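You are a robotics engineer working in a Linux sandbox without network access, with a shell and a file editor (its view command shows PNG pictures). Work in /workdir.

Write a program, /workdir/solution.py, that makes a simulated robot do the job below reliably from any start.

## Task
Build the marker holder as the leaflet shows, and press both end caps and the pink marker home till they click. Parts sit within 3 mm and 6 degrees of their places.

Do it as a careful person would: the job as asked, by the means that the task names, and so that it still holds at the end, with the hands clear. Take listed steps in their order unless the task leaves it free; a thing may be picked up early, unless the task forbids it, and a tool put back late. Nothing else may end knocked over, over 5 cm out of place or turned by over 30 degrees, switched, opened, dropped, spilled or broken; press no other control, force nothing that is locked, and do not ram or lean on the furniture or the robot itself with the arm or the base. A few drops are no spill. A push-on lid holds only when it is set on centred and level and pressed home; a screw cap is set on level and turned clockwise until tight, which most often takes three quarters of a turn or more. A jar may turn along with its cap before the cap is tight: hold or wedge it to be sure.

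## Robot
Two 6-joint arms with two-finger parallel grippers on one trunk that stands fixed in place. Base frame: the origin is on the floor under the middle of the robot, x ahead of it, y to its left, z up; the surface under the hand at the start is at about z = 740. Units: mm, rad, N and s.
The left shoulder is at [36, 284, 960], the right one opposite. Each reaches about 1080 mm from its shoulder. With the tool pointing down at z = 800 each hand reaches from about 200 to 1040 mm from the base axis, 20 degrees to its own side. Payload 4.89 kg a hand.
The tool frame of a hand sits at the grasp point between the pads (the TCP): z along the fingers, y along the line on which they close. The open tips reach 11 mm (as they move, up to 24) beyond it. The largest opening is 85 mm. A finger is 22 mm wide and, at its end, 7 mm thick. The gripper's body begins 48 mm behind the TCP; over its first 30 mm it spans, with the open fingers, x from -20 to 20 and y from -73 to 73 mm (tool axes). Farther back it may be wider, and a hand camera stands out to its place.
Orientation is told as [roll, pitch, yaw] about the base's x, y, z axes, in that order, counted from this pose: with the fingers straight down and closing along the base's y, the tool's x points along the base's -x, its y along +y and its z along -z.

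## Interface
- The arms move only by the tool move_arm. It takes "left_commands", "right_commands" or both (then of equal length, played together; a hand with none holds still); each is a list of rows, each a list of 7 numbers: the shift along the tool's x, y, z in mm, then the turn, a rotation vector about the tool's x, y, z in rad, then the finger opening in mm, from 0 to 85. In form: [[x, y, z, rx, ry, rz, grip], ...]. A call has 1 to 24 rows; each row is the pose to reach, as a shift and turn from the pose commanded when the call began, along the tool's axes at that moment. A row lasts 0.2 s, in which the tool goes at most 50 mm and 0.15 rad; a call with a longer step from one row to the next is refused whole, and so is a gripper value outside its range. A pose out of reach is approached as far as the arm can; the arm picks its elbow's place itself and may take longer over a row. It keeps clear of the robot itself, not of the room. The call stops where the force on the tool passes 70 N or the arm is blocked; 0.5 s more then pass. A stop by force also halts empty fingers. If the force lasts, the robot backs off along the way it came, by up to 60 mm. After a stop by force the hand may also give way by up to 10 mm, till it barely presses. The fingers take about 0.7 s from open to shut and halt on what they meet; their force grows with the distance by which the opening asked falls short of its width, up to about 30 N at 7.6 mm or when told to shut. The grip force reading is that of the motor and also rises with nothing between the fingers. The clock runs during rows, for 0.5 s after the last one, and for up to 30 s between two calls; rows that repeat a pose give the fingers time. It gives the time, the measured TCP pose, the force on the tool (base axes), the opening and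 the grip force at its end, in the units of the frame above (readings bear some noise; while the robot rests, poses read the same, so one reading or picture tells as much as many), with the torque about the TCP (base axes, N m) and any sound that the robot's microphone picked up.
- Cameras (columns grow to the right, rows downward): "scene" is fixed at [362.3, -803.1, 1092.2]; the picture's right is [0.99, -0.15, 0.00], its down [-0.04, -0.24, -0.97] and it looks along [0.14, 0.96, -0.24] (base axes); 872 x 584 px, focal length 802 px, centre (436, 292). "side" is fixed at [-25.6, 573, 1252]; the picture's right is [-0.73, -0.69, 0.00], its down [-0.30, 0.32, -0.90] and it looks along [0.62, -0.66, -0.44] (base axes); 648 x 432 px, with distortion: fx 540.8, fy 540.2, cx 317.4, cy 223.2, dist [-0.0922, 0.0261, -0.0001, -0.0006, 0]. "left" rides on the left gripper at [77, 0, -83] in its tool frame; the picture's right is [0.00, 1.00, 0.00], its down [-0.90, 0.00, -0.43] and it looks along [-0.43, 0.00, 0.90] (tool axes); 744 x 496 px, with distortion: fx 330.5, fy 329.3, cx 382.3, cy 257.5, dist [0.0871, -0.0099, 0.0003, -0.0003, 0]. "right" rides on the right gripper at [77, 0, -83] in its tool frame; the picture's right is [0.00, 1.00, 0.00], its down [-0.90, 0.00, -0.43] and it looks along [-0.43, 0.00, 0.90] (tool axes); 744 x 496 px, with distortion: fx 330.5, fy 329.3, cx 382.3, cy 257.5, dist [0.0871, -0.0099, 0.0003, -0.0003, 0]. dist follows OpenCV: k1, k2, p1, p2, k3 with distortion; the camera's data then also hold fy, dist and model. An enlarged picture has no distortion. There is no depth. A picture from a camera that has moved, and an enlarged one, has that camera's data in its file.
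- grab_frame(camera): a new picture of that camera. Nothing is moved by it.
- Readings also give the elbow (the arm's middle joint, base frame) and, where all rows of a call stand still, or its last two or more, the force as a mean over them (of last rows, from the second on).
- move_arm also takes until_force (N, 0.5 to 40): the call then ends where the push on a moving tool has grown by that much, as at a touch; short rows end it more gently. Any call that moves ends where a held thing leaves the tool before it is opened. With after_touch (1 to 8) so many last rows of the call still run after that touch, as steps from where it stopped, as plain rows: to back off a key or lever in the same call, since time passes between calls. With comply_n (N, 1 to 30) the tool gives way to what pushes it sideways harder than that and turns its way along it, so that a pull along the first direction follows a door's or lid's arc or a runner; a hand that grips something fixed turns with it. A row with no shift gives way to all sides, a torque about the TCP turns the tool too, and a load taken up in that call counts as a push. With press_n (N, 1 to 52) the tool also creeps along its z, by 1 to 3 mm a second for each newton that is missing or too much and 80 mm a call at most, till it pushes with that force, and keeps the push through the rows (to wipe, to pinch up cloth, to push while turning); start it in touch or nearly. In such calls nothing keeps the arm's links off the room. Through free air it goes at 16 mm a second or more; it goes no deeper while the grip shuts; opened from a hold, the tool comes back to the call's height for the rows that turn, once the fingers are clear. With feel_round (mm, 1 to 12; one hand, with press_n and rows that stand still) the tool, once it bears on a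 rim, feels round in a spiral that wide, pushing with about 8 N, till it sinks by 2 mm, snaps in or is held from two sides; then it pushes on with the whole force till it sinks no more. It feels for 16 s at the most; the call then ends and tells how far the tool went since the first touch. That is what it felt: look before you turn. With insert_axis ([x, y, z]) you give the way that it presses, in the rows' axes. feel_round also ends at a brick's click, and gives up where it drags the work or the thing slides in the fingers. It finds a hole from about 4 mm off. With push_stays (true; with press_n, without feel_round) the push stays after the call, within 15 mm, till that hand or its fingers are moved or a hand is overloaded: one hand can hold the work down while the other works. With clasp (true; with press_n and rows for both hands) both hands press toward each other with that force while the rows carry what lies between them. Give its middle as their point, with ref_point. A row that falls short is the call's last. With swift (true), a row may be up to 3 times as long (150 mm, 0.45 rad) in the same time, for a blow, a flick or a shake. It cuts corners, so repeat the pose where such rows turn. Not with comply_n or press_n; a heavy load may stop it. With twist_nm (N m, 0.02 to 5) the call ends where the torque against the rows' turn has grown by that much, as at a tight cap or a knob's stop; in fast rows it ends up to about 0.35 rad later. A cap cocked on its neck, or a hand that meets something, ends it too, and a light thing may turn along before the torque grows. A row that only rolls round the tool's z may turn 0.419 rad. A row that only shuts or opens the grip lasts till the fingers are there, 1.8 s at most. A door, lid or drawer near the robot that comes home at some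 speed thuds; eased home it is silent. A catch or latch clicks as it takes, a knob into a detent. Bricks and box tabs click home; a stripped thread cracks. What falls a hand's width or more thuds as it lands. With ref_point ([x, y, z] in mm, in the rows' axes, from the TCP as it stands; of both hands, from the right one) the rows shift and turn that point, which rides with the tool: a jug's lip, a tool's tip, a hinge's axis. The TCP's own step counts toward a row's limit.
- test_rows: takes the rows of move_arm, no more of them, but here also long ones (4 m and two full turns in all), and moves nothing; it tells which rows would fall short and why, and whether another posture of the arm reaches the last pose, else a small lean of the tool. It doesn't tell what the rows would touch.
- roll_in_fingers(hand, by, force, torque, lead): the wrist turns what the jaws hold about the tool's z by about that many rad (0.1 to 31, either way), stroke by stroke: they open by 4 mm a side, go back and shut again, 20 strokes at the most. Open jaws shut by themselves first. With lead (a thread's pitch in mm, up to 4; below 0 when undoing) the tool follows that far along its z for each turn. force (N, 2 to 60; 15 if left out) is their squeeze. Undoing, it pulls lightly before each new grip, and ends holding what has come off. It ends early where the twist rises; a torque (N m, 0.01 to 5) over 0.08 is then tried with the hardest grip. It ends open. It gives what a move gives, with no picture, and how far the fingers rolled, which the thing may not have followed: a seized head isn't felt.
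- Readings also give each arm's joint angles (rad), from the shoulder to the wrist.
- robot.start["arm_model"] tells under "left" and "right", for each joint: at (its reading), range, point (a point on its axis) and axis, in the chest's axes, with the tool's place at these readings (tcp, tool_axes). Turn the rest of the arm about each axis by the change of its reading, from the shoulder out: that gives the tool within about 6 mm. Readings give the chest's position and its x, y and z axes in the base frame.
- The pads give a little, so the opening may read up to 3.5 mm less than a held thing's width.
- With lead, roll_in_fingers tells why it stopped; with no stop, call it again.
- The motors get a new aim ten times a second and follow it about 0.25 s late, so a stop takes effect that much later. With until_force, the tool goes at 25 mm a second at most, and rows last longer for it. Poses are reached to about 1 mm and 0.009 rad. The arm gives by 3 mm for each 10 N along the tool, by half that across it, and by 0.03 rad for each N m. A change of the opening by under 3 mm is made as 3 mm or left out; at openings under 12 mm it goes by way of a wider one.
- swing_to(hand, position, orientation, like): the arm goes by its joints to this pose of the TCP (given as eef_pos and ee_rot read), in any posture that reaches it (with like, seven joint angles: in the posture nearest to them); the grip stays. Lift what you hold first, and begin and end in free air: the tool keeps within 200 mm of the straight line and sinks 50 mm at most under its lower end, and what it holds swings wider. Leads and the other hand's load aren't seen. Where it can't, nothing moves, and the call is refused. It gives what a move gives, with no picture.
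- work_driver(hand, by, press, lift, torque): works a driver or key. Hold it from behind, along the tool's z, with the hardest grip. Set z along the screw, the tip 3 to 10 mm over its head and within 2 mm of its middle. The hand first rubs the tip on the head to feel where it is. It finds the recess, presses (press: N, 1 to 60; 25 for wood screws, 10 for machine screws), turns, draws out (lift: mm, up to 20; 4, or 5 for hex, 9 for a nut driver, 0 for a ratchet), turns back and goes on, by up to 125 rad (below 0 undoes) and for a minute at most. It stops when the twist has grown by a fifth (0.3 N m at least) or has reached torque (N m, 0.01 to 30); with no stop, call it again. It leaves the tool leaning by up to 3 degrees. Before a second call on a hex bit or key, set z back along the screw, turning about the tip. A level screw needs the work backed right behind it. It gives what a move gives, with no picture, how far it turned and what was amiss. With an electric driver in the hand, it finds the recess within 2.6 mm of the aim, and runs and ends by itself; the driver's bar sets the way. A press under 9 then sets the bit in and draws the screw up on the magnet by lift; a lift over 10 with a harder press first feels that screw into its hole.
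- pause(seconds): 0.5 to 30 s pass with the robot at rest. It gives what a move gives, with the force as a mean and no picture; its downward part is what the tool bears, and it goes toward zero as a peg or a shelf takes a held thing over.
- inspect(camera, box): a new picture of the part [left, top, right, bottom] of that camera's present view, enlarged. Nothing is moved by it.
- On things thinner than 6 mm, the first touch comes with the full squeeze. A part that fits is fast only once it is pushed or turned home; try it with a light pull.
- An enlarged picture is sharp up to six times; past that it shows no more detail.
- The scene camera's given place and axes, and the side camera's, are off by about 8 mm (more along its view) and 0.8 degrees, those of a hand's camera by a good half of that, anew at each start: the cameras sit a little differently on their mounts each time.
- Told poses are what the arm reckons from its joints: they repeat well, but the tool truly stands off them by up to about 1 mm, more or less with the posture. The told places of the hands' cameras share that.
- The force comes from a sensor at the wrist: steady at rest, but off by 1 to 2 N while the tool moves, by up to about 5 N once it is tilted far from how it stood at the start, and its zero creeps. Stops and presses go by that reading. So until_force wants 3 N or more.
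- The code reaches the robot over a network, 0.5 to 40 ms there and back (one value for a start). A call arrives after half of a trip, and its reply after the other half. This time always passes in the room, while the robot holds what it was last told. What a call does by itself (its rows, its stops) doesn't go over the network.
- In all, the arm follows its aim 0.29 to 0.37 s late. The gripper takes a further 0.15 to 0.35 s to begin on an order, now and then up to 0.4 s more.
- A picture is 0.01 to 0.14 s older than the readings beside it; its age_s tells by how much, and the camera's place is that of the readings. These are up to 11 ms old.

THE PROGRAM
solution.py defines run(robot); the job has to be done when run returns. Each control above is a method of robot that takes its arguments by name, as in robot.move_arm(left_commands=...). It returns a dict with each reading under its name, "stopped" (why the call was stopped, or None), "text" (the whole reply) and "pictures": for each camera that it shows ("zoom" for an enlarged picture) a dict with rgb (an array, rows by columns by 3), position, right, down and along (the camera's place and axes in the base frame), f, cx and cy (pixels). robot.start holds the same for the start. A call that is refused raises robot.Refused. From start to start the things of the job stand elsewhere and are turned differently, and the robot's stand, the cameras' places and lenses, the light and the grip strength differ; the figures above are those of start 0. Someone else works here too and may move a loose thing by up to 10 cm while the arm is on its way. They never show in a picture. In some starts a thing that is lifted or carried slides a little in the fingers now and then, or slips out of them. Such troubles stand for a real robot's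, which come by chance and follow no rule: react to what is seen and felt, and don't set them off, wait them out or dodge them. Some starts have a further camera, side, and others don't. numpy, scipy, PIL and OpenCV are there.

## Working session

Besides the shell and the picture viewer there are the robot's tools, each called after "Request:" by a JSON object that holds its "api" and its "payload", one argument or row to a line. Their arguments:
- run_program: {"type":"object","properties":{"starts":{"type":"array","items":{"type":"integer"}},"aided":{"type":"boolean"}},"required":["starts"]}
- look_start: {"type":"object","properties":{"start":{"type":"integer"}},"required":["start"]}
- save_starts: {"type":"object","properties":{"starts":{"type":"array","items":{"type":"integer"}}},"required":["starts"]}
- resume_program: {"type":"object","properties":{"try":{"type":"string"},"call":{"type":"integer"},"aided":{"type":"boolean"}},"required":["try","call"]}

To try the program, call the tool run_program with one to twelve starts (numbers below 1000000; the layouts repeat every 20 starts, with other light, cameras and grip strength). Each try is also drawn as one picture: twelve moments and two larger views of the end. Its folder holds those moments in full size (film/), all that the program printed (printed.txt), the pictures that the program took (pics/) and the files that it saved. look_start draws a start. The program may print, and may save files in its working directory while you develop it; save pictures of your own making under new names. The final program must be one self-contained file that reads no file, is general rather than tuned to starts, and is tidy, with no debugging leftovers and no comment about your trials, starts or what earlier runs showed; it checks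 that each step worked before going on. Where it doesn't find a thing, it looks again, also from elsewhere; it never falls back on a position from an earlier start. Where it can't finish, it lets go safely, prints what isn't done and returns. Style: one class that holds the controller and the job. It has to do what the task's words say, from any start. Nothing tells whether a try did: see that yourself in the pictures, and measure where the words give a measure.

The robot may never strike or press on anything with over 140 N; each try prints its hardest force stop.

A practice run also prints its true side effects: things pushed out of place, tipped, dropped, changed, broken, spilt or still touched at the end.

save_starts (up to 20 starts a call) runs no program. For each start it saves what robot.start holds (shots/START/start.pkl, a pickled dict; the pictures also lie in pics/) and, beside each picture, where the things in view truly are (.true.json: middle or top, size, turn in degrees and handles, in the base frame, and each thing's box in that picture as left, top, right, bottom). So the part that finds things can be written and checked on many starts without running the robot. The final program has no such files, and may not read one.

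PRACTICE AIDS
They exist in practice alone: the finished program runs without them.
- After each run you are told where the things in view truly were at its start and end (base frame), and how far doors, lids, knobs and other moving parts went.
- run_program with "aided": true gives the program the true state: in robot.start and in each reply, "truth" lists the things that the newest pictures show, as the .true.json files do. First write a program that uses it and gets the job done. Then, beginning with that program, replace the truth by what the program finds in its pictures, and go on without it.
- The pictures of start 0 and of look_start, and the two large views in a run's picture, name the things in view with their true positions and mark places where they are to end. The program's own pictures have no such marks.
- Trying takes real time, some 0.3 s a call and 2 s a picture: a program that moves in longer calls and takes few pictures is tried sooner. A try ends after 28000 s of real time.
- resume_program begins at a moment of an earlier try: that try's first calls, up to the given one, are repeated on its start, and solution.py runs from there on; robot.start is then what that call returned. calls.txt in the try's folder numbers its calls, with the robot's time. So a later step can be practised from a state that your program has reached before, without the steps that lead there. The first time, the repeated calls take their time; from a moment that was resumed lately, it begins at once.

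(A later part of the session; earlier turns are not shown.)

```bash
cd /workdir; cat src/d_job.py
```

```text
# ---------------------------------------------------------------- the job

class MarkerHolderJob:
    """The controller and the job. A RuntimeError means that an attempt has to be given up."""

    def __init__(self, robot):
        self.robot = robot
        self.state = dict(robot.start)
        self.optics = {hand: robot.start['pictures'][hand] for hand in HANDS}
        self.opening = dict.fromkeys(HANDS, FULLY_OPEN)
        self.bias = {hand: np.zeros(3) for hand in HANDS}
        self.lens = {}
        self.hand = None
        self.held = None
        self.sounds = ''
        self.things = []
        self.leaflets = []
        self.wood = np.zeros((0, 3))
        self.spots = []
        self.lost = []
        self.disturbed = False
        self.brought = False
        self.troubled = False
        self.done = []

    # ---- moving

    def tool(self):
        rotation = Rotation.from_euler('xyz', self.state[self.hand + '_ee_rot']).as_matrix() @ DOWN
        return frame(rotation, self.state[self.hand + '_eef_pos'] + self.bias[self.hand])

    def width(self):
        return self.state[self.hand + '_gripper_width']

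    def push(self):
        return self.state[self.hand + '_wrist_force'][2]

    def commands(self, origin, poses):
        steps = [inv(origin) @ pose for pose in poses]
        rows = [[*s[:3, 3], *rotvec(s[:3, :3]), self.opening[self.hand]] for s in steps]
        return {self.hand + '_commands': np.array(rows).tolist()}

    def move(self, *goals, step=35., rest=1, **options):
        """Goes straight from goal to goal. Gives the reason why it was stopped, or None."""
        origin = last = self.tool()
        path = []
        for goal in goals:
            way, spin = goal[:3, 3] - last[:3, 3], rotvec(last[:3, :3].T @ goal[:3, :3])
            count = int(max(1, np.ceil(norm(way) / step - .2), np.ceil(norm(spin) / .12)))
            path += [frame(last[:3, :3] @ turn(spin * k / count), last[:3, 3] + way * k / count)
                     for k in range(1, count + 1)]
            last = goal
        path += [last] * rest
        for first in range(0, len(path), 24):
            poses = path[first:first + 24]
            reply = self.robot.move_arm(**self.commands(origin, poses), **options)
            self.state.update(reply)
            self.sounds += ' '.join(line for line in reply['text'].splitlines() if line.startswith('heard'))
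            if reply['stopped']:
                self.note('  stopped', reply['stopped'][:90], self.tool()[:3, 3])  # DEV
                if self.held is not None and 'left the tool' in reply['stopped']:
                    raise RuntimeError('the %s has slipped out of the fingers' % self.held.kind)
                return reply['stopped']
            origin = poses[-1]
        return None

    def raise_by(self, height, **options):
        return self.move(shift(z=height) @ self.tool(), **options)

    def grip(self, opening):
        self.opening[self.hand] = min(opening, FULLY_OPEN)
        self.move(self.tool(), rest=2)

    def settle(self, position):
        """The arm's aim moves in whole millimetres: creeps to the step that is nearest to position."""
        for _ in range(6):
            error = position - self.tool()[:3, 3]
            creep = np.where(np.abs(error) > 1.4, error, .5 * np.sign(error) * (np.abs(error) > [.6, .6, .9]))
            if not creep.any():
                break
            self.move(shift(*creep) @ self.tool())

    def in_reach(self, *poses):
        if max(stretch(self.hand, pose) for pose in poses) > 812:
            return False
        start = self.tool()
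        middle = pointing((start[:3, 3] + poses[0][:3, 3]) / 2, (heading(start) + heading(poses[0])) / 2)
        try:
            text = self.robot.test_rows(**self.commands(start, [middle, *poses]))['text']
        except self.robot.Refused:
            return True
        return text.partition('fall short: row')[2].partition('(')[0].strip() in ('', '1')

    # ---- keeping clear

    @property
    def holder(self):
        for thing in self.things:
            if thing.kind == 'holder':
                return thing
        raise RuntimeError('the holder has not been found')

    def cloud(self, thing):
        """Points on a thing; the holder's include the parts on it."""
        pose = self.tool() @ thing.grasp if thing is self.held else thing.pose
        pieces = [(thing.kind, pose)]
        if thing.kind == 'holder':
            pieces += [(kind, pose @ shift(x, 0, PARTS[kind].seat)) for kind, x in self.done]
        return np.vstack([apply(place, PARTS[kind].outline) for kind, place in pieces])

    def obstacles(self, but=None):
        """Points on everything that stands on the table."""
        standing = [thing for thing in self.things if thing is not but and thing is not self.held]
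        return np.vstack([self.wood] + self.leaflets + [self.cloud(thing) for thing in standing])

    def clearance(self, hand, tool, points, opening=None):
        """The room between the points and the wrist, the hand and what it holds."""
        boxes = hand_boxes(self.opening[hand] if opening is None else opening)
        if opening is None and self.held is not None:
            outline = apply(self.held.grasp, PARTS[self.held.kind].outline)
            boxes = np.vstack([boxes, np.r_[(outline.max(0) + outline.min(0)) / 2, np.ptp(outline, axis=0) / 2]])
        local = apply(inv(tool), points)
        local = local[(np.abs(local - [20, 0, -60]) < [150, 140, 230]).all(1)]
        wrist = norm(points[:, None] - wrist_joints(hand, tool)[0], axis=2) - 65
        return min(gap(boxes, local).min(initial=50.), wrist.min(initial=50.))

    def lifted(self, tool, level):
        """The tool pose raised to level, or as near to it as the arm reaches."""
        for z in np.arange(level, tool[2, 3], -10):
            if stretch(self.hand, at_height(tool, z)) < 800:
                return at_height(tool, z)
        return tool

    def routes(self, goal):
        """Ways up, across and down to goal that keep clear of everything, the lowest first."""
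        start, points, tight = self.tool(), self.obstacles(), []
        level = max(start[2, 3], goal[2, 3])
        if apart(start, goal) > 150:
            level = max(level, TABLE + 170 + (0 if self.held is None else PARTS[self.held.kind].grip))
        inward = np.array([60, 420 * HANDS[self.hand], 0]) - (start[:3, 3] + goal[:3, 3]) / 2 * [1, 1, 0]
        for rise, detour in product((0, 30, 60, 100, 150, 210, 280), (0, 80, 160, -80)):
            a, b = self.lifted(start, level + rise), self.lifted(goal, level + rise)
            way = [pointing(a[:3, 3] * (1 - k) + b[:3, 3] * k + detour * (1 - abs(2 * k - 1)) * inward / norm(inward),
                            heading(a) * (1 - k) + heading(b) * k, leaning(a) * (1 - k) + leaning(b) * k)
                   for k in np.linspace(0, 1, 25)]
            rooms = [self.clearance(self.hand, pose, points) for pose in way]
            if min(rooms) >= min(25, max(min(rooms[0], rooms[-1]) - 2, 14)):
                yield way[::6] + [goal]
            elif min(rooms) > 5:
                tight.append((min(rooms), way[::6] + [goal]))
        yield from (way for _, way in sorted(tight, key=lambda option: -option[0]))

    def travel(self, goal, **options):
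        way = next((way for way in islice(self.routes(goal), 12) if self.in_reach(*way)), None)
        if way is None:
            raise RuntimeError('there is no clear way for the %s hand' % self.hand)
        way = [pose for pose, before in zip(way, [self.tool()] + way)
               if pose is goal or norm(pose[:3, 3] - before[:3, 3]) > 1 or norm(pose[:3, :3] - before[:3, :3]) > .05]
        stopped = self.move(*way, **options)
        if stopped or norm(self.tool()[:3, 3] - goal[:3, 3]) > 8:
            raise RuntimeError('the %s hand did not get through: %s' % (self.hand, stopped))

    def park(self):
        rest = pointing((380, 520 * HANDS[self.hand], TABLE + 340))
        if norm(self.tool()[:3, 3] - rest[:3, 3]) > 20:
            self.travel(rest)

    def engage(self, hand):
        """Makes this the working hand, with the other one out of its way."""
        if self.hand != hand:
            self.hand = next(other for other in HANDS if other != hand)
            self.park()
            self.hand = hand

    # ---- looking

    def look(self, box=None):
        """A view of this part of the working hand's picture, or of all of it."""
        box = box or (0, 0, *self.optics[self.hand]['rgb'].shape[1::-1])
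        reply = self.robot.inspect(camera=self.hand, box=[int(value) for value in box])
        self.last_truth = reply.get('truth')  # DEV
        picture = reply['pictures']['zoom']
        axes = Rotation.from_matrix(np.transpose([picture[name] for name in ('right', 'down', 'along')])).as_matrix()
        told, lens = frame(axes, picture['position']), self.lens.get(self.hand, np.eye(4))
        tool = told @ inv(MOUNT)
        self.bias[self.hand] = tool[:3, 3] - self.state[self.hand + '_eef_pos']
        return SimpleNamespace(rgb=picture['rgb'], f=picture['f'], centre=np.array([picture['cx'], picture['cy']]) - .5,
                               tone=cv2.GaussianBlur(np.log(picture['rgb'].astype(np.float32) + 25), (0, 0), .9),
                               told=told, camera=told @ lens, tool=tool, mount=MOUNT @ lens,
                               boxes=hand_boxes(self.width())[4:])

    def look_at(self, cloud, margin):
        """An enlarged view that takes in these points with a margin in mm."""
        optics = self.optics[self.hand]
        points = apply(inv(self.tool() @ MOUNT @ self.lens.get(self.hand, np.eye(4))), cloud)
        slopes = np.clip(points[:, :2] / np.maximum(points[:, 2:], 20), -1.5, 1.5)
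        square = (slopes ** 2).sum(1)[:, None]
        pixels = slopes * (1 + optics['dist'][0] * square + optics['dist'][1] * square ** 2) * optics['f']
        size = np.array(optics['rgb'].shape[1::-1])
        share = (np.ptp(pixels, axis=0) + 2 * margin * optics['f'] / np.median(points[:, 2])) / size
        half = size / 2 * np.clip(share.max(), .17, 1)
        middle = np.clip((pixels.min(0) + pixels.max(0)) / 2 + [optics['cx'], optics['cy']], half, size - half)
        return self.look((*(middle - half), *(middle + half)))

    def viewpoint(self, target, distance, turns, aim=(0, -.25)):
        """A free tool pose, of one of these (yaw, lean), from which the camera sees target in about this direction."""
        points = self.obstacles()
        aims = sorted(product((0, .25, -.25, .5, -.5), (-.25, -.1, -.4, .05)),
                      key=lambda ray: np.hypot(abs(ray[0]) - aim[0], ray[1] - aim[1]))
        for yaw, lean in turns:
            turned = pointing((0, 0, 0), yaw, lean)
            tools = (shift(*target - apply(turned @ MOUNT, distance * np.r_[ray, 1] / norm(np.r_[ray, 1]))) @ turned
                     for ray in aims)
            free = (tool for tool in tools
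                    if stretch(self.hand, tool) < 800 and self.clearance(self.hand, tool, points) > 25)
            for tool in islice(free, 5):
                if self.in_reach(tool):
                    return tool
        return None

    def go_and_see(self, target, distance, yaw, lean=0., aim=(0, -.25)):
        turns = [(yaw, lean), (yaw / 2, lean), (0, .25), (0, -.25), (-.6 * HANDS[self.hand], .5), (0, .5)]
        for farther in (0, 70, 140):
            tool = self.viewpoint(target, distance + farther, turns, aim)
            if tool is not None:
                return self.travel(tool)
        raise RuntimeError('the %s hand finds no place to look from' % self.hand)

    def shape_of(self, kind):
        return assembly_shape(self.done) if kind == 'holder' else PARTS[kind].shape

    def forget(self, thing):
        self.things = [other for other in self.things if other is not thing]
        self.lost.append(middle_of(thing.kind, thing.pose))
        self.disturbed = True

    def locate(self, views, kind, guesses, reach):
        """Fits a thing to the views: more freely with an uncalibrated camera, or where it may lie propped up."""
        if self.hand not in self.lens:
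            return locate(views, self.shape_of(kind), [shift(z=z) @ pose for pose in guesses for z in (-7, 0, 7)], reach, 4)
        fits = [locate(views, self.shape_of(kind), guesses, reach)]
        if kind == 'marker' and not stands(guesses[0]) and fits[0][0] < .7:
            fits.append(locate(views, self.shape_of(kind), guesses, reach, 10, .1))
        return max(fits, key=lambda result: result[0])

    def measure(self, thing, reach, earlier=()):
        """Brings a resting thing's pose up to date from a new view, which it gives, and from earlier ones."""
        view = self.look_at(self.cloud(thing), reach + 4)
        turns = (0.,) if PARTS[thing.kind].round and abs(thing.pose[2, 2]) > .7 else (-.04, 0., .04)
        guesses = [frame(turn([0, 0, angle]) @ thing.pose[:3, :3], thing.pose[:3, 3]) for angle in turns]
        match, pose = self.locate([view, *earlier], thing.kind, guesses, reach)
        self.note('measure', thing.kind, pose[:3, 3], pose[:3, 3] - thing.pose[:3, 3], match, view=view, pose=pose)  # DEV
        if match < MATCH:
            self.forget(thing)
            raise RuntimeError('the %s is not where it was' % thing.kind)
        thing.pose = pose
        return view

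    def calibrate(self):
        """Finds how the camera sits on the hand, from views of the holder at several turns and leans."""
        self.grip(FULLY_OPEN)
        holder, views, poses = self.holder, [], []
        for yaw, lean, distance in ((0, .3, 280), (-1.1, 0, 280), (0, -.25, 300), (1.1, 0, 280), (0, 0, 350),
                                    (-.6, .25, 280), (.6, .25, 280), (-.5, .5, 300), (.5, .5, 300)):
            tool = self.viewpoint(apply(holder.pose, [0, 0, 45]), distance, [(yaw, lean)]) if len(views) < 5 else None
            if tool is not None:
                self.travel(tool)
                views.append(self.measure(holder, 20))
                poses.append(holder.pose)
        if len(views) < 3:
            raise RuntimeError('the %s hand cannot see the holder from enough sides' % self.hand)
        middle = np.mean([pose[:3, 3] for pose in poses], 0)

        def place(x, i):
            return inv(shift(*x[10 + 3 * i:13 + 3 * i]) @ views[i].told @ nudge(x[4:10])) @ upright(x[:3], x[3])

        prior = np.r_[middle[:2], TABLE, heading(poses[-1]), np.zeros(6 + 3 * len(views))]
        x = np.r_[middle, prior[3:10], np.ravel([middle - pose[:3, 3] for pose in poses])]
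        for slack, reaches in ((4.5, (1.5, .7)), (.75, (1.5, .7)), (.15, (1, .6, .5))):
            sigma = np.r_[10, 10, 1, .05, [4] * 3, [.008] * 3, [slack] * 3 * len(views)]
            x, match = fit(views, self.shape_of('holder'), place, prior, sigma, x, reaches)
        self.note('calibrate', self.hand, x[:4], x[4:7], x[7:10] * 1000, np.abs(x[10:]).max(), match)  # DEV
        if match.min() < MATCH or np.abs(x[10:]).max() > 1:
< truncated lines 284-472 >
...and])[:12]:
                tools = grasp_pose(kind, thing.pose, take, lean), grasp_pose(kind, goal, put, lean)
                if all(self.in_reach(shift(z=80) @ tool, tool) for tool in tools):
                    self.note('plan', kind, hand, lean, take, put, cost)  # DEV
                    return take, lean
        return None

    def plan_rearranging(self, thing):
        """Engages a hand that can turn a fallen part up, else one that can move the part. Gives yaw and leans."""
        kind, points, options = thing.kind, self.obstacles(thing), []
        poses = [thing.pose]
        if kind == 'spring' and not stands(thing.pose):
            poses.append(thing.pose @ frame(DOWN, (0, 0, PARTS[kind].height)))
        leans = [(lean, None) for lean in (0, .25, -.25, .5, -.5)]
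        leans += TURNING_LEANS * int(turnable(kind) and not stands(thing.pose))
        for hand, (index, pose), (lean, final) in product(HANDS, enumerate(poses), leans):
            for cost, yaw in self.ranked_yaws(hand, kind, pose, points, 60, lean, final):
                axis = pointing((0, 0, 0), yaw, lean)[:3, :3].T @ pose[:3, 2]
                if final is None or pointing((0, 0, 0), 0, final)[2, :3] @ axis > pose[2, 2] + .5:
                    cost += 6 + 3 * abs(lean) if final is None else 0
                    options.append((cost + self.reluctance(thing, hand, yaw), hand, index, yaw, lean, final))
        for cost, hand, index, yaw, lean, final in sorted(options, key=lambda option: option[0])[:16]:
            self.engage(hand)
            tool = grasp_pose(kind, poses[index], yaw, lean, final)
            if self.in_reach(shift(z=60) @ tool, tool):
                thing.pose = poses[index]
                self.note('rearrange', kind, hand, yaw, lean, final, cost)  # DEV
                return yaw, lean, final
        raise RuntimeError('no hand can take the %s' % kind)

    # ---- handling the parts

    def pick(self, thing, yaw, lean, final_lean=None):
        kind = thing.kind

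        def tool():
            nearest = min(grasp_yaws(kind, thing.pose), key=lambda option: abs(option - yaw))
            return grasp_pose(kind, thing.pose, nearest, lean, final_lean)

        if self.hand not in self.lens:
            self.calibrate()
        width = span(kind, thing.pose, tool())
        self.opening[self.hand] = min(width + 20, FULLY_OPEN)
        self.go_and_see(middle_of(kind, thing.pose), 270, yaw, np.clip(lean, -.25, .25), aim=(.5, -.4))
        views = [self.measure(thing, 10)]
        self.travel(shift(z=45) @ tool())
        views.append(self.measure(thing, 4, views))
        if self.move(tool(), step=8, until_force=8):
            raise RuntimeError('the hand met something on its way to the %s' % kind)
        self.measure(thing, 3, views)
        self.settle(tool()[:3, 3])
        self.grip(0)
        if abs(self.width() - width) > 2.5:
            raise RuntimeError('the fingers did not close on the %s' % kind)
        thing.grasp = inv(self.tool()) @ thing.pose
        thing.grasp[1, 3] -= middle_of(kind, thing.grasp)[1]
        thing.span, thing.tries, thing.failed, self.held = width, 0, [], thing
        self.check_held()
        self.raise_by(40, step=10)

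    def by_faces(self):
        return abs(self.held.grasp[1, 2]) > .7

    def resting_lean(self, near):
        """The lean, close to near, at which the held part's axis is upright or level."""
        axis = self.held.grasp[:3, 1 if self.by_faces() else 2]
        lean = np.arctan2(-axis[0], -axis[2])
        return lean + np.pi / 2 * np.round((near - lean) / (np.pi / 2))

    def put_down(self, lean):
        """Sets the held part down, at about this lean, on a free spot; one that is on edge is then laid flat."""
        thing, spec, points = self.held, PARTS[self.held.kind], self.obstacles()
        self.check_held()
        lean, on_edge = self.resting_lean(lean), self.by_faces()
        opening = min(self.width() + (40 if on_edge else 20), FULLY_OPEN)
        spots = np.unique(np.round([(a + b) / 40 for a, b in product(self.spots, repeat=2)]) * 20, axis=0)
        room = norm(spots[:, None] - points[points[:, 2] < TABLE + 140, :2], axis=2).min(1)
        costs = np.maximum(110 - room, 0) / 15 + np.abs(spots - [520, 0]) @ [.004, .008]
        options = []
        for index, yaw in product(np.argsort(costs)[:10], np.arange(-1.6, 1.7, .4)):
            tool = pointing((0, 0, 0), yaw, lean)
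            pose = tool @ thing.grasp
            outline = apply(pose, spec.outline)
            tool[:3, 3] = np.r_[spots[index] - middle_of(thing.kind, pose)[:2], TABLE + .7 - outline[:, 2].min()]
            cost = costs[index] + self.awkwardness(self.hand, tool, points, opening, 60) + 2 * pose[0, 2]
            if cost < np.inf and self.clearance(self.hand, tool, points) > 8:
                options.append((cost, tool))
        tools = (tool for _, tool in sorted(options, key=lambda option: option[0])[:20])
        tool = next((tool for tool in tools if self.in_reach(shift(z=60) @ tool, tool)), None)
        if tool is None:
            raise RuntimeError('there is no place to set the %s down' % thing.kind)
        self.travel(shift(z=40) @ tool)
        self.check_held()
        self.move(shift(z=35) @ pointing(tool[:3, 3], heading(tool), self.resting_lean(lean)))
        if not self.raise_by(-27, step=3, rest=0, until_force=5):
            self.raise_by(-18, step=1, rest=0, until_force=3.5)
        thing.pose, thing.sure, self.held = self.tool() @ thing.grasp, False, None
        self.note('put down', thing.kind, thing.pose[:3, 3], thing.pose[:3, 2], self.tool()[:3, 3] - tool[:3, 3])  # DEV
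        self.disturbed = True
        self.grip(self.width() + 4)
        self.grip(opening)
        if on_edge:
            self.raise_by(.6 * spec.width, step=6)
            self.move(self.tool() @ shift(y=20 + .5 * spec.width), step=3)
            thing.pose = shift(*.7 * spec.width * self.tool()[:3, 1]) @ thing.pose
        self.raise_by(60, step=10)

    def fitting_pose(self, x, height, yaw):
        """The tool pose that holds the held part upright at x on the holder with its foot at height."""
        grasp = self.held.grasp
        if not PARTS[self.held.kind].round:
            yaw = heading(self.holder.pose) + np.pi * np.round((yaw - heading(self.holder.pose)) / np.pi)
            yaw -= np.arctan(grasp[0, 1] / grasp[1, 1])
        tool = pointing((0, 0, 0), yaw, self.resting_lean(0))
        tool[:3, 3] = apply(self.holder.pose, [x, 0, height]) - tool[:3, :3] @ grasp[:3, 3]
        return tool

    def line_up(self, x):
        """Brings the held part right over its place, from views of both."""
        kind, points = self.held.kind, self.obstacles()
        yaws = (yaw for _, yaw in self.fitting_yaws(self.hand, kind, x, self.resting_lean(0))[1])
        yaw = next((yaw for yaw in yaws if self.in_reach(*(self.fitting_pose(x, z, yaw) for z in (HOVER, RELEASE)))), None)
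        if yaw is None:
            raise RuntimeError('the %s hand cannot bring the %s to the holder' % (self.hand, kind))
        above = self.fitting_pose(x, HOVER, yaw)
        asides = (shift(*above[:2, :2] @ side) @ above for side in ((-45, 0), (-20, 45), (-20, -45), (0, 50), (0, -50)))
        self.travel(next((tool for tool in asides
                          if self.clearance(self.hand, tool, points) > 15 and self.in_reach(tool)), above))
        self.check_held()
        self.measure(self.holder, 8)
        if not self.held.askew:
            self.move(self.fitting_pose(x, HOVER, yaw), self.fitting_pose(x, PARTS[kind].entry + 12, yaw), step=15)
        view = self.check_held()
        if self.held.askew:
            raise RuntimeError('the %s has shifted too far in the fingers' % kind)
        position = apply(self.holder.pose, [x, 0, PARTS[kind].entry + 3]) - view.tool[:3, :3] @ self.held.grasp[:3, 3]
        self.move(frame(self.tool()[:3, :3], position), step=4)
        self.settle(position)
        self.note('lined up', self.tool()[:3, 3] - position, stretch(self.hand, self.tool()))  # DEV

    def foot_height(self):
        return (self.tool() @ self.held.grasp)[2, 3] - self.holder.pose[2, 3]

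    def press(self):
        """Pushes down, step by step, until a click is heard, and eases off again."""
        rest = self.push()
        for _ in range(10):
            if 'snap' in self.sounds or self.push() - rest > 35:
                break
            self.raise_by(-3, step=1)
        self.note('press', self.sounds, self.push() - rest)  # DEV
        self.raise_by(max(self.push() - rest - 3, 0) * .3, step=2)

    def insert(self):
        """Lowers the held part to its seat, feeling along the fingers' pads where it is held up, and lets it go."""
        kind, spec, start = self.held.kind, PARTS[self.held.kind], self.tool()
        for offset, force in ((None, 7), (0, 10), (1.2, 7), (-1.2, 7), (2.4, 7), (-2.4, 7)):
            if offset is not None:
                self.raise_by(3, step=2)
                self.settle(at_height(start @ shift(offset), self.tool()[2, 3])[:3, 3])
            self.raise_by(max(spec.seat - 5, RELEASE) - self.foot_height(), step=1.5, rest=0, until_force=force)
            self.note('lower', offset, self.foot_height(), self.state[self.hand + '_wrist_force'])  # DEV
            if self.foot_height() < max(spec.seat, RELEASE) + 5.5:
                break
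        else:
            raise RuntimeError('the %s does not go on' % kind)
        if spec.snaps:
            self.press()
        self.things, self.held = [thing for thing in self.things if thing is not self.held], None
        self.grip(spec.width + 12)
        self.raise_by(max(TABLE + 185 - self.tool()[2, 3], 50), step=20)

    def sits(self, kind, x):
        """Looks whether the part is in its place on the holder."""
        spec = PARTS[kind]
        self.opening[self.hand] = FULLY_OPEN
        self.go_and_see(apply(self.holder.pose, [x, 0, spec.seat + spec.height / 2]), 250, heading(self.tool()), aim=(0, .05))
        self.measure(self.holder, 8)
        view = self.look_at(apply(self.holder.pose @ shift(x, 0, spec.seat), spec.outline), 10)
        pose = inv(view.camera) @ self.holder.pose
        offset, match = fit([view], assembly_shape(self.done + [(kind, x)], last_only=True), lambda x, _: pose @ shift(*x),
                            np.zeros(3), [.2, .2, 1], reaches=(1.5, .7, .5))
        self.note('sits', kind, offset, match, view=view, pose=self.holder.pose @ shift(*offset) @ shift(x, 0, spec.seat))  # DEV
        return match[0] > .5 and norm(offset) < 2.5

    def press_with_fingertips(self, kind, x):
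        self.opening[self.hand] = 0
        top = apply(self.holder.pose, [x, 0, PARTS[kind].seat + PARTS[kind].height])
        tools = (pointing(top + [0, 0, TIP + 8], yaw) for yaw in (0, .8, -.8, 1.5, -1.5))
        tool = max(tools, key=lambda tool: stretch(self.hand, tool) < 805)
        self.travel(shift(z=25) @ tool)
        self.move(tool, step=10)
        self.raise_by(-12, step=1, rest=0, until_force=4)
        self.press()
        self.raise_by(40, step=20)

    def recover(self):
        """After a setback: notes a part that has gone from the fingers, and lifts the hand clear."""
        self.state.update(self.robot.pause(seconds=2))
        if self.held is not None and self.width() < self.held.span - 4:
            thing, self.held = self.held, None
            thing.pose = self.tool() @ thing.grasp
            self.forget(thing)
            self.all_truth(thing.kind)  # DEV
        if self.held is None and self.opening[self.hand] == 0:
            self.grip(self.width() + 16)
        grip = 0 if self.held is None else PARTS[self.held.kind].grip
        self.move(self.lifted(self.tool(), TABLE + HOVER + TIP + grip), step=10)

    def take(self, kind, x):
        """Picks up a standing part of this kind for x; or brings one nearer to that, and holds nothing."""
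        if self.missing():
            self.search(kind)
        thing = min((thing for thing in self.things if thing.kind == kind),
                    key=lambda thing: apart(thing.pose, self.holder.pose))
        yaw = 0.
        try:
            if not thing.sure:
                self.examine(thing)
            plan = self.plan(thing, x) if stands(thing.pose) else None
            yaw, lean, final_lean = self.plan_rearranging(thing) if plan is None else (*plan, None)
            self.pick(thing, yaw, lean, final_lean)
        except RuntimeError:
            thing.failed.append((self.hand, yaw))
            if len(thing.failed) > 2:
                self.forget(thing)
            raise
        if plan is None:
            self.put_down(lean if final_lean is None else final_lean)

    def advance(self, kind, x):
        """Does the next thing towards having this part in its place. Tells whether it is there."""
        if 'holder' in self.missing():
            self.search('holder')
        elif self.hand not in self.lens:
            self.calibrate()
        elif self.held is not None and (self.held.askew or self.held.tries > 1 or self.held.grasp[2, 2] > -.85):
            self.put_down(leaning(self.tool()))
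        elif self.held is not None:
            self.held.tries, self.brought, self.sounds = self.held.tries + 1, True, ''
            self.line_up(x)
            self.insert()
        elif self.brought and self.sits(kind, x):
            if PARTS[kind].snaps and 'snap' not in self.sounds:
                self.press_with_fingertips(kind, x)
            return True
        else:
            self.brought = False
            self.take(kind, x)
        return False

    def attempt(self, action, *arguments):
        """Gives the result of an action, or None after a setback."""
        try:
            if self.troubled:
                self.recover()
                self.troubled = False
            return action(*arguments)
        except (RuntimeError, self.robot.Refused) as trouble:
            pass  # print('Setback:', trouble)
            self.note('FAIL', trouble, self.tool()[:3, 3])  # DEV
            self.troubled = True
            return None

    def withdraw(self):
        """Sets down whatever is still held and takes the hand away from the work."""
        if self.held is not None:
            self.put_down(leaning(self.tool()))
        self.opening[self.hand] = FULLY_OPEN
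        self.park()
        return True

    def run(self):
        if any(self.attempt(self.survey) for _ in range(3)):
            for step in STEPS:
                self.brought = False
                if not any(self.attempt(self.advance, *step) for _ in range(36)):
                    break
                self.done.append(step)
        any(self.attempt(self.withdraw) for _ in range(3))
        left = [kind for kind, _ in STEPS[len(self.done):]]
        print('Not fitted: ' + ', '.join(left) if left else 'The marker holder is built.')
        self.note('END', len(self.done))  # DEV
```

```bash
cd /workdir; sed -n 284,473p src/d_job.py
```

```text
            raise RuntimeError('the views of the holder disagree')
        self.lens[self.hand] = nudge(x[4:10])
        holder.pose = upright(x[:3], x[3])

    def check_held(self):
        """Measures how the held part sits in the fingers, or notes that it is askew there. Gives the view."""
        thing, spec = self.held, PARTS[self.held.kind]
        if self.width() < thing.span - 4:
            raise RuntimeError('the %s is no longer in the fingers' % thing.kind)
        view = self.look_at(self.cloud(thing), 10)
        to_camera, pivot, slides = inv(view.mount), shift(z=TIP - 6), np.arange(-10, 15, .5)
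        ranked = best_start(view, spec.shape, [to_camera @ thing.grasp], slides[:, None] * to_camera[:3, 2])

        def grasp(x):
            return pivot @ nudge(x) @ inv(pivot) @ thing.grasp

        sigma = [.01, .3, 2, .001, .001, .001] if spec.height < 40 and spec.round else [.5, .3, 2, .003, .01, .005]
        fits = [fit([view], spec.shape, lambda x, _: to_camera @ grasp(x), [0, 0, slide, 0, 0, 0], sigma,
                    reaches=(1.2, .7, .5)) for slide in [0] + [slides[where] for _, _, where in ranked]]
        x, match = max(fits, key=lambda result: result[1][0] - .01 * abs(result[0][2]))
        thing.askew = match[0] < MATCH
        if not thing.askew:
            thing.grasp = grasp(x)
        self.note('in hand', thing.kind, x[:3], x[3:] * 1000, match, self.width(), self.true_grasp(view, thing), view=view, pose=view.tool @ thing.grasp)  # DEV
        return view

    # ---- searching

    def missing(self):
        wanted = ['holder'] + [kind for kind, _ in STEPS[len(self.done):]]
        return [kind for kind in PARTS if wanted.count(kind) > sum(thing.kind == kind for thing in self.things)]

    def lookouts(self):
        """Poses, higher than any leaflet, from which the working hand's camera sees the table between them."""
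        shoulder = np.array([60, 420 * HANDS[self.hand], TABLE + 320])
        for x, y, lean in ((330, 170, -.1), (330, -170, -.1), (530, -170, 0), (530, 170, 0), (730, 170, .2), (730, -170, .2)):
            spot = np.array([x, y * HANDS[self.hand], TABLE + 320])
            tools = (pointing(spot + share * (shoulder - spot), 0, lean) for share in np.arange(0, 1, .03))
            yield next(tool for tool in tools if stretch(self.hand, tool) < 785)

    def attitudes(self, kind, view, pixel):
        """For each way in which a part may rest with its colour patch at this pixel: its poses at all turns."""
        spec = PARTS[kind]
        spot = on_level(view, pixel, TABLE + spec.patch)
        on_wood = kind != 'holder' and (norm(self.wood[:, :2] - spot[:2], axis=1) < 16).sum() > 1
        rolls = np.pi / 2 * np.arange(spec.attitudes if self.disturbed else 1)
        for floor, roll in product((TABLE + BOARD, TABLE)[not on_wood:], rolls):
            if roll == np.pi / 2:
                yaws = np.arange(0, 2 * np.pi, 5 / max(spec.length, spec.height))
            else:
                yaws = [0.] if spec.round else np.arange(-np.pi / 2, np.pi / 2, 5 / spec.length)
            poses = [resting(kind, yaw, roll, floor) for yaw in yaws]
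            middles = [apply(pose, [0, 0, spec.patch]) for pose in poses]
            yield [shift(*on_level(view, pixel, middle[2]) - middle) @ pose for pose, middle in zip(poses, middles)]

    def recognise(self, kind, view, pixel, earlier=()):
        """Takes a closer look at a patch of a view. Gives the thing that is there, or None."""
        attitudes, reach = list(self.attitudes(kind, view, pixel)), 12 if PARTS[kind].height > 100 else 7
        cloud = np.vstack([apply(pose, PARTS[kind].outline[::3]) for poses in attitudes for pose in poses[::4]])
        close = self.look_at(cloud, reach + 4)
        results = [self.locate([close, *earlier], kind, poses, reach) for poses in attitudes]
        match, pose = max(results, key=lambda result: result[0] + .025 * result[1][2, 2])
        self.note('recognise' if match > MATCH else 'rejected', kind, pose[:3, 3], 'up', pose[2, 2], np.array([r[0] for r in results]), 'dark', looks_like(close, kind, pose), self.true_place(kind, pose), view=close, pose=pose)  # DEV
        if match < MATCH or not looks_like(close, kind, pose):
            return None
        return SimpleNamespace(kind=kind, pose=pose, sure=len(attitudes) == 1, failed=[])

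    def examine(self, thing):
        """Settles from two sides how a part rests."""
        kind, patch = thing.kind, apply(thing.pose, [0, 0, PARTS[thing.kind].patch])
        middle, distance = middle_of(kind, thing.pose), 190 + PARTS[kind].height / 2
        self.engage(min(HANDS, key=lambda hand: strain(hand, pointing(middle + 100 * UP)) + self.reluctance(thing, hand)))
        if self.hand not in self.lens:
            self.calibrate()
        self.go_and_see(middle, distance, 0., aim=(.5, -.25))
        first = self.look_at(self.cloud(thing), 20)
        self.note('first', kind, view=first, pose=thing.pose)  # DEV
        self.go_and_see(middle, distance, 0., aim=(0, .05))
        found = self.recognise(kind, first, project(first, apply(inv(first.camera), patch)), [first])
        if found is None:
            self.forget(thing)
            raise RuntimeError('the %s is not where it was' % kind)
        thing.pose, thing.sure = found.pose, True

    def scan(self, view):
        """Looks for the missing things in a wide view. The parts are only sought once the camera is calibrated."""
        area = work_area(view, self.leaflets)
        if area.sum() < 5000:
            return
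        masks = colour_masks(view, area)
        self.note('scan', self.missing(), view.tool[:3, 3], view=view)  # DEV
        if self.hand in self.lens:
            pixels = np.argwhere(cv2.erode((masks['wood'] & area).astype(np.uint8), np.ones((5, 5), np.uint8)))[::9, ::-1]
            points = on_level(view, pixels, TABLE + 2 * BOARD)
            points = points[norm(points[:, :2] - view.camera[:2, 3], axis=1) < 330]
            points[:, :2] = 8 * np.round(points[:, :2] / 8)
            self.wood = np.unique(np.vstack([self.wood, points]).round(), axis=0)
        for kind in self.missing():
            if kind != 'holder' and ('holder' in self.missing() or self.hand not in self.lens):
                return
            known = cv2.dilate(covered(view, map(self.cloud, self.things)).astype(np.uint8), np.ones((7, 7), np.uint8))
            for pixel in patches(view, masks[kind] & area & (known == 0), kind)[:6]:
                found = self.recognise(kind, view, pixel) if kind in self.missing() else None
                if found is None or any(apart(found.pose, thing.pose) < 10 for thing in self.things):
                    continue
                if sum(norm(middle_of(kind, found.pose) - place) < 10 for place in self.lost) < 3:
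                    self.things.append(found)
                    self.spots.append(found.pose[:2, 3])

    def survey(self):
        """Maps the leaflets from pairs of views, and looks out for the holder."""
        self.engage('left')
        points = np.zeros((0, 3))
        for tool in self.lookouts():
            if not self.in_reach(tool):
                continue
            self.travel(tool)
            first = self.look()
            self.move(shift(y=20) @ tool)
            second = self.look()
            points = np.vstack([points, raised_points(first, second)])
            self.leaflets = leaflets(points)
            self.note('stereo', len(points), [cloud[[0, 30], :2].round().tolist() for cloud in self.leaflets], view=first)  # DEV
            self.scan(second)
        return True

    def search(self, kind):
        """Looks for what is missing: where a thing was lost, then all over the table; for this kind with both hands."""
        for hand in [self.hand] + [other for other in HANDS if other != self.hand and self.held is None]:
            self.engage(hand)
            if self.held is None:
                self.opening[hand] = FULLY_OPEN
            if hand not in self.lens and 'holder' not in self.missing():
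                self.calibrate()
            near = [self.viewpoint(np.r_[place[:2], TABLE], 400, [(0, 0), (0, .25)]) for place in self.lost[-1:]]
            far = sorted(self.lookouts(), key=lambda tool: sum(norm(tool[:3, 3] - place) for place in self.lost[-1:]))
            for tool in near + far:
                if tool is not None and self.in_reach(tool):
                    self.travel(tool)
                    self.scan(self.look())
                    if not self.missing() or (kind == 'holder' and kind not in self.missing()):
                        return
            if any(thing.kind == kind for thing in self.things):
                return
        self.lost, self.disturbed = [], True
        raise RuntimeError('the %s cannot be found' % kind)

    # ---- planning

    def reluctance(self, thing, hand, yaw=None):
        """A cost for changing hands, and for doing again what has failed with this thing."""
        again = [2 + 3 * (yaw is not None and abs(yaw - other) < .5) for used, other in thing.failed if used == hand]
        return .5 * (hand != self.hand) + .7 * (hand not in self.lens) + sum(again)

    def awkwardness(self, hand, tool, points, opening, lift):
        """A cost for having the hand at this pose and lifting it from there; infinite where it cannot be done."""
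        if max(stretch(hand, shift(z=z) @ tool) for z in (0, lift)) > 808:
            return np.inf
        points = points[norm(points[:, :2] - tool[:2, 3], axis=1) < 480]
        room = min(self.clearance(hand, shift(z=z) @ tool, points, opening) for z in (0, 30, 60))
        cost = max(strain(hand, shift(z=z) @ tool) for z in (0, lift)) + max(20 - room, 0) ** 2 / 60
        return cost if room > 2 else np.inf

    def ranked_yaws(self, hand, kind, pose, points, lift, lean, final_lean=None):
        """Ranks the hand's yaws for holding a part at pose. Gives (cost, yaw) pairs."""
        ranked = []
        for yaw in grasp_yaws(kind, pose):
            tool = grasp_pose(kind, pose, yaw, lean, final_lean)
            ranked.append((self.awkwardness(hand, tool, points, min(span(kind, pose, tool) + 20, FULLY_OPEN), lift), yaw))
        return sorted(option for option in ranked if option[0] < np.inf)

    def fitting_yaws(self, hand, kind, x, lean):
        lowest = max(PARTS[kind].seat, RELEASE)
        goal, points = self.holder.pose @ shift(x, 0, lowest), self.obstacles()
        points = points[(points[:, 2] > goal[2, 3] + PARTS[kind].grip) & (norm(points[:, :2] - goal[:2, 3], axis=1) > 10)]
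        return goal, self.ranked_yaws(hand, kind, goal, points, HOVER - lowest, lean)

    def plan(self, thing, x):
        """Engages the hand that best takes a standing part to x on the holder. Gives its yaw and lean, or None."""
        kind, points, options = thing.kind, self.obstacles(thing), {hand: [] for hand in HANDS}
        for hand, lean in product(HANDS, (0, .12, -.12, .24, -.24, .36, -.36, .48)):
            if len(options[hand]) < 8 or min(options[hand])[0] > 8 * abs(lean) + self.reluctance(thing, hand):
                goal, fits = self.fitting_yaws(hand, kind, x, lean)
                takes = self.ranked_yaws(hand, kind, thing.pose, points, 110, lean)
                options[hand] += [(a + b + 8 * abs(lean) + self.reluctance(thing, hand, take), lean, take, put)
                                  for a, take in takes for b, put in fits[:1]]
        for hand in sorted(filter(options.get, HANDS), key=lambda hand: min(options[hand])):
            self.engage(hand)
            for cost, lean, take, put in sorted(options[hand])[:12]:
                tools = grasp_pose(kind, thing.pose, take, lean), grasp_pose(kind, goal, put, lean)
```

```bash
cd /workdir; cat src/a_geometry.py
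```

```text
"""Builds the marker holder: two springs, the carriage, the bridge, two end caps and the marker.

Things are found in the hand cameras' pictures and measured by fitting edge models to enlarged views.
Poses are 4 x 4 matrices in mm; a part's own frame has its origin at the middle of its foot, z up.
"""
from itertools import islice, product
from types import SimpleNamespace

import cv2
import numpy as np
from numpy.linalg import inv, norm
from scipy.spatial.transform import Rotation

HANDS = {'left': 1, 'right': -1}
UP = np.array([0., 0., 1.])
DOWN = np.diag([-1., 1., -1.])
TABLE = 740.
TIP = 23.5
TURNING_LEANS = [(.66, .66 - np.pi / 2), (.66 - np.pi / 2, .66)]
ROD = 30.
FULLY_OPEN = 85.
BOARD = 9.
HOVER = 158.
RELEASE = 46.
MATCH = .35
LEAFLET_WIDTH, LEAFLET_HEIGHT, LEAFLET_SLANT = 420., 270., .505
CORNERS = np.array(list(product((-1, 1), repeat=3)))


# ---------------------------------------------------------------- poses

def turn(vector):
    return Rotation.from_rotvec(vector).as_matrix()


def rotvec(matrix):
    return Rotation.from_matrix(matrix).as_rotvec()


def frame(rotation=np.eye(3), position=(0, 0, 0)):
    pose = np.eye(4)
    pose[:3, :3], pose[:3, 3] = rotation, position
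    return pose


def shift(x=0., y=0., z=0.):
    return frame(position=(x, y, z))


def nudge(six):
    return frame(turn(six[3:6]), six[:3])


def apply(pose, points):
    return np.asarray(points) @ pose[:3, :3].T + pose[:3, 3]


def upright(position, yaw=0.):
    return frame(turn([0, 0, yaw]), position)


def pointing(position, yaw=0., lean=0.):
    """A tool pose with the fingers down; a lean above zero swings the tips away from the camera's side."""
    return frame(turn([0, 0, yaw]) @ DOWN @ turn([0, -lean, 0]), position)


def heading(pose):
    return np.arctan2(-pose[0, 1], pose[1, 1])


def leaning(tool):
    return np.arctan2(-tool[2, 0], -tool[2, 2])


def at_height(pose, z):
    return shift(z=z - pose[2, 3]) @ pose


def apart(a, b):
    return norm(a[:2, 3] - b[:2, 3])


MOUNT = frame(Rotation.from_matrix([[0, -.9026, -.4305], [1, 0, 0], [0, -.4305, .9026]]).as_matrix(), (77, 0, -82.7))


def wrist_joints(hand, tool):
    """The middles of the three wrist joints for a tool pose, from the hand back, and the arm's shoulder."""
    side = HANDS[hand]
    shoulder, last = np.array([60., 420 * side, 960]), tool[:3, 3] - 242 * tool[:3, 2]
    out = (last - shoulder)[:2]
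    angle = np.arctan2(out[1], out[0]) + side * np.arcsin(min(134 / norm(out), 1))
    across = np.array([-np.sin(angle), np.cos(angle), 0])
    link = np.cross(tool[:3, 2], across)
    middle = last - 100 * link / norm(link)
    return np.array([last, middle, middle + side * 134 * across]), shoulder


def stretch(hand, tool):
    """The distance from shoulder to wrist that a tool pose needs; the arm is straight at 817 mm."""
    joints, shoulder = wrist_joints(hand, tool)
    return norm(joints[2] - shoulder)


def strain(hand, tool):
    """A cost for a turned wrist, a nearly straight arm and reaching across the trunk."""
    crossing = max(-HANDS[hand] * tool[1, 3] - .5 * tool[0, 3], 0)
    return .3 * abs(heading(tool)) + max(stretch(hand, tool) - 740, 0) / 25 + crossing / 40


# ---------------------------------------------------------------- shapes
# An edge is rows of point (3), tangent (3), outward normal (3) and the sign of the brightness step outwards.
# A solid is an upright prism: x, y, bottom, top, half length, half width, corner radius.

def rim(x, y, z, a, b=None, r=None, sign=0, step=1.5):
    """The edge of a level circle of radius a, or of a rectangle with half sides a, b and corner radius r."""
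    b, r = (a, a) if b is None else (b, r)
    count = 4 * max(6, int(r * np.pi / 2 / step))
    angle = (np.arange(count) + .5) * 2 * np.pi / count
    normals = [np.c_[np.cos(angle), np.sin(angle)]]
    points = [np.sign(normals[0]) * [a - r, b - r] + r * normals[0]]
    for normal, length in (((0, 1), a - r), ((0, -1), a - r), ((1, 0), b - r), ((-1, 0), b - r)):
        along = np.linspace(-length, length, int(2 * length / step))[:, None]
        points.append(np.multiply(normal, (a, b)) + along * normal[::-1])
        normals.append(np.tile(normal, (len(along), 1)))
    points, normals = np.vstack(points) + [x, y], np.vstack(normals)
    one = np.ones(len(points))
    return np.c_[points, z * one, -normals[:, 1], normals[:, 0], 0 * one, normals, 0 * one, sign * one]


def flanks(eye, x, y, bottom, top, r, step=1.5):
    """The two outlines of an upright cylinder as seen from eye."""
    toward = eye[:2] - [x, y]
    rows = []
    for side in (1, -1):
        angle = np.arctan2(toward[1], toward[0]) + side * np.arccos(r / max(norm(toward), r))
        c, s = np.cos(angle), np.sin(angle)
        rows += [(x + r * c, y + r * s, z, 0, 0, 1, c, s, 0, 0) for z in np.arange(bottom, top, step)]
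    return np.array(rows)


def cylinder(x, y, bottom, top, r):
    return x, y, bottom, top, r, r, r


def elevation(eye, z):
    """The slope at which an eye looks down on the level z of a part; its faces and fine grooves show only at some."""
    return (eye[2] - z) / max(norm(eye[:2]), 1)


def holder_shape(eye):
    edges = [rim(0, 0, z, 53.95, sign=1, step=3) for z in (.8, 12.6)]
    edges += [rim(0, 0, 23, 31.4, sign=-1, step=3), rim(0, 0, 33.8, 41.9, 13.6, 7.5, sign=-1, step=3)]
    edges += [rim(x, y, 24.3, 4, sign=1) for x in (12.5, -12.5) for y in (21.65, -21.65)]
    solids = [cylinder(0, 0, 0, 12.6, 53.95), cylinder(0, 0, 13, 23, 31.4), (0, 0, 24, 33.8, 41.9, 13.6, 7.5)]
    for x in (ROD, -ROD):
        edges += [flanks(eye, x, 0, 36, 110, 4, step=3), flanks(eye, x, 0, 114, 131, 2.5),
                  rim(x, 0, 111.15, 4), rim(x, 0, 131.2, 2.5), rim(x, 0, 132, 1.6)]
        solids += [cylinder(x, 0, 34, 111.15, 4), cylinder(x, 0, 111, 131.2, 2.5)]
    return np.vstack(edges), solids


def spring_shape(eye):
    edges = [rim(0, 0, z, r, step=1) for z in (1.3, 34.6) for r in (6.15, 4.9)] + [flanks(eye, 0, 0, 1, 35, 6.15)]
    return np.vstack(edges), [cylinder(0, 0, 1.3, 34.6, 6.15)]


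def carriage_shape(eye):
    slope = elevation(eye, 12)
    edges = [rim(0, 0, z, 39.9, 13, 9, step=2) for z in (.4, 23.7) + (4.7, 5.4) * int(abs(slope) < .7)]
    edges += [rim(x, 0, 24 * (slope > 0), r) for x in (ROD, -ROD) for r in (6.42, 4.35) if abs(slope) > .25]
    return np.vstack(edges + [rim(0, 0, 23.9, 8.22)] * int(slope > .25)), [(0, 0, .4, 23.7, 39.9, 13, 9)]


def bridge_shape(eye):
    edges = [rim(0, 0, z, 42, 14, 8, step=2) for z in (.6, 9.4)] + [rim(0, 0, 9.6, 9.62)]
    edges += [rim(x, 0, 10, 3.4) for x in (ROD, -ROD)]
    return np.vstack(edges), [(0, 0, .6, 9.4, 42, 14, 8)]


def cap_shape(eye):
    slope = elevation(eye, 7)
    edges = [rim(0, 0, z, 6.96, step=1) for z in (.5, 13.6) + (10.6, 11.1) * int(abs(slope) < .7)]
    edges += [rim(0, 0, 15, 5.38, step=1), flanks(eye, 0, 0, 1, 13.5, 6.96)]
    return np.vstack(edges + [rim(0, 0, 0, 3.5, step=1)] * int(slope < -.25)), [cylinder(0, 0, .5, 13.6, 6.96)]


def marker_shape(eye):
    edges = [rim(0, 0, z, r) for z, r in ((1, 8.17), (65, 8.17), (70.7, 8.17), (77.3, 8.78), (116, 8.78), (118, 6.85))]
    edges += [flanks(eye, 0, 0, 4, 72, 8.17, step=3), flanks(eye, 0, 0, 78, 116, 8.78)]
    return np.vstack(edges), [cylinder(0, 0, 1, 77.3, 8.17), cylinder(0, 0, 77.3, 116, 8.78)]


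def part(shape, size, patch, area, attitudes, grip=None, entry=None, seat=None, snaps=False):
    """patch, area: how far over the foot its telling colour lies, and how large that looks (least, usual, most).
    attitudes: in how many of upright, on its side and upside down it may rest and be told apart.
    grip: the fingertips' height over the foot. entry, seat: the foot's height where it meets the holder and ends."""
    length, width, height = size
    return SimpleNamespace(shape=shape, length=length, width=width, height=height, patch=patch, area=area,
                           attitudes=attitudes, grip=grip, entry=entry, seat=seat, snaps=snaps, round=length < 20,
                           outline=shape(np.array([400., 0, 400]))[0][::2, :3])


PARTS = {
    'holder': part(holder_shape, (108, 108, 132), 8, (6000, 9300, 14000), 1),
    'carriage': part(carriage_shape, (80, 26, 24), 12, (900, 2200, 5000), 3, grip=7, entry=132, seat=70),
    'bridge': part(bridge_shape, (84, 28, 10), 5, (600, 2300, 4000), 2, grip=2, entry=132, seat=112),
    'marker': part(marker_shape, (17.5, 17.5, 118), 98, (130, 500, 2200), 2, grip=88, entry=122, seat=75, snaps=True),
    'cap': part(cap_shape, (14, 14, 15), 7.5, (80, 220, 600), 3, grip=3.5, entry=132, seat=122, snaps=True),
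    'spring': part(spring_shape, (12.4, 12.4, 36), 18, (50, 350, 1300), 2, grip=22, entry=132, seat=34),
}
STEPS = [('spring', ROD), ('spring', -ROD), ('carriage', 0), ('bridge', 0), ('cap', ROD), ('cap', -ROD), ('marker', 0)]


def resting(kind, yaw, roll=0., floor=TABLE):
    """The pose of a part over the origin that rests on floor: upright, or rolled by a quarter or half a turn."""
    spec = PARTS[kind]
    rise = (spec.width * abs(np.sin(roll)) + spec.height * abs(np.cos(roll))) / 2
    return frame(turn([0, 0, yaw]) @ turn([roll, 0, 0]), (0, 0, floor + rise)) @ shift(z=-spec.height / 2)


def middle_of(kind, pose):
    return apply(pose, [0, 0, PARTS[kind].height / 2])


def stands(pose):
    return pose[2, 2] > .9


def grasp_pose(kind, pose, yaw, lean, final_lean=None):
    """The tool pose that holds a part resting at pose; with a final lean, so that it can be set down at that lean."""
    spec, tool = PARTS[kind], pointing((0, 0, 0), yaw, lean)

    def half_size(direction):
        return (spec.height if abs(direction @ pose[:3, 2]) > .7 else spec.width) / 2

    lowest = spec.grip if stands(pose) and final_lean is None else 1.5
    tips = middle_of(kind, pose) + UP * (lowest + 11 * abs(np.sin(lean)) - half_size(UP))
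    if final_lean is not None:
        up = tool[:3, :3] @ pointing((0, 0, 0), 0, final_lean)[2, :3]
        up = pose[:3, 2] if up @ pose[:3, 2] > .7 else up
        tips += up * (spec.grip - 7 + 11 * abs(np.sin(final_lean)) - half_size(up))
    tool[:3, 3] = tips - tip(span(kind, pose, tool)) * tool[:3, 2]
    return tool


def span(kind, pose, tool):
    """A part's size between the fingers."""
    spec = PARTS[kind]
    return (spec.length, spec.width, spec.height)[np.abs(tool[:3, 1] @ pose[:3, :3]).argmax()]


def turnable(kind):
    """Whether the fingers open wide enough to take a fallen part on the axis about which it has to be turned."""
    return PARTS[kind].length < FULLY_OPEN - 4


def grasp_yaws(kind, pose):
    """The hand's yaws at which it can close on a part: across it where it stands, else on its turning axis."""
    if PARTS[kind].round and abs(pose[2, 2]) > .7:
        return list(np.radians(np.arange(-105, 106, 15)))
    if PARTS[kind].round:
        closing = np.cross(UP, pose[:3, 2])
    else:
        closing = pose[:3, 1 if stands(pose) else 0 if turnable(kind) else 2]
    return [yaw for yaw in np.arctan2(-closing[0], closing[1]) + np.pi * np.arange(-1, 2) if abs(yaw) < 2.3]


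def assembly_shape(steps, last_only=False):
    """The shape of the holder with the parts of these steps in their places, or just the last part's edges on it."""
    def shape(eye):
        edges, solids = holder_shape(eye)
        for kind, x in steps:
            z = PARTS[kind].seat
            more, bodies = PARTS[kind].shape(eye - [x, 0, z])
            more[:, :3] += x, 0, z
            solids += [(s[0] + x, s[1], s[2] + z, s[3] + z, *s[4:]) for s in bodies]
            if last_only:
                edges = more
            elif kind != 'spring':
                edges = np.vstack([edges, more[::2]])
        return edges, solids
    return shape


def tip(opening):
    """How far the fingertips reach beyond the TCP."""
    return np.sqrt(57 ** 2 - (opening / 2 - 6) ** 2) - 33.2


def hand_boxes(opening):
    """Boxes round the gripper in its tool frame, as rows of middle (3) and half size (3); the fingers' come last."""
    boxes = [(0, 0, -74, 20, 42, 26), (0, 0, -170, 38, 38, 72), (-40, 0, -102, 14, 20, 20), (68, 0, -101, 30, 15, 18)]
    inner, end = opening / 2, tip(opening)
    for side in (1, -1):
        boxes += [(0, side * 48, -62, 19, 22, 20), (0, side * (inner + 17), end - 56, 17, 18, 15),
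                  (0, side * (inner + 10), end - 24, 11.2, 4, 17), (0, side * (inner + 3.6), end - 19, 11.2, 3.7, 19)]
    return np.array(boxes, float)


def gap(boxes, points):
    """How far each point is from the nearest box."""
    outside = np.abs(points[..., None, :] - boxes[:, :3]) - boxes[:, 3:]
    return norm(np.maximum(outside, 0), axis=-1).min(-1)
```

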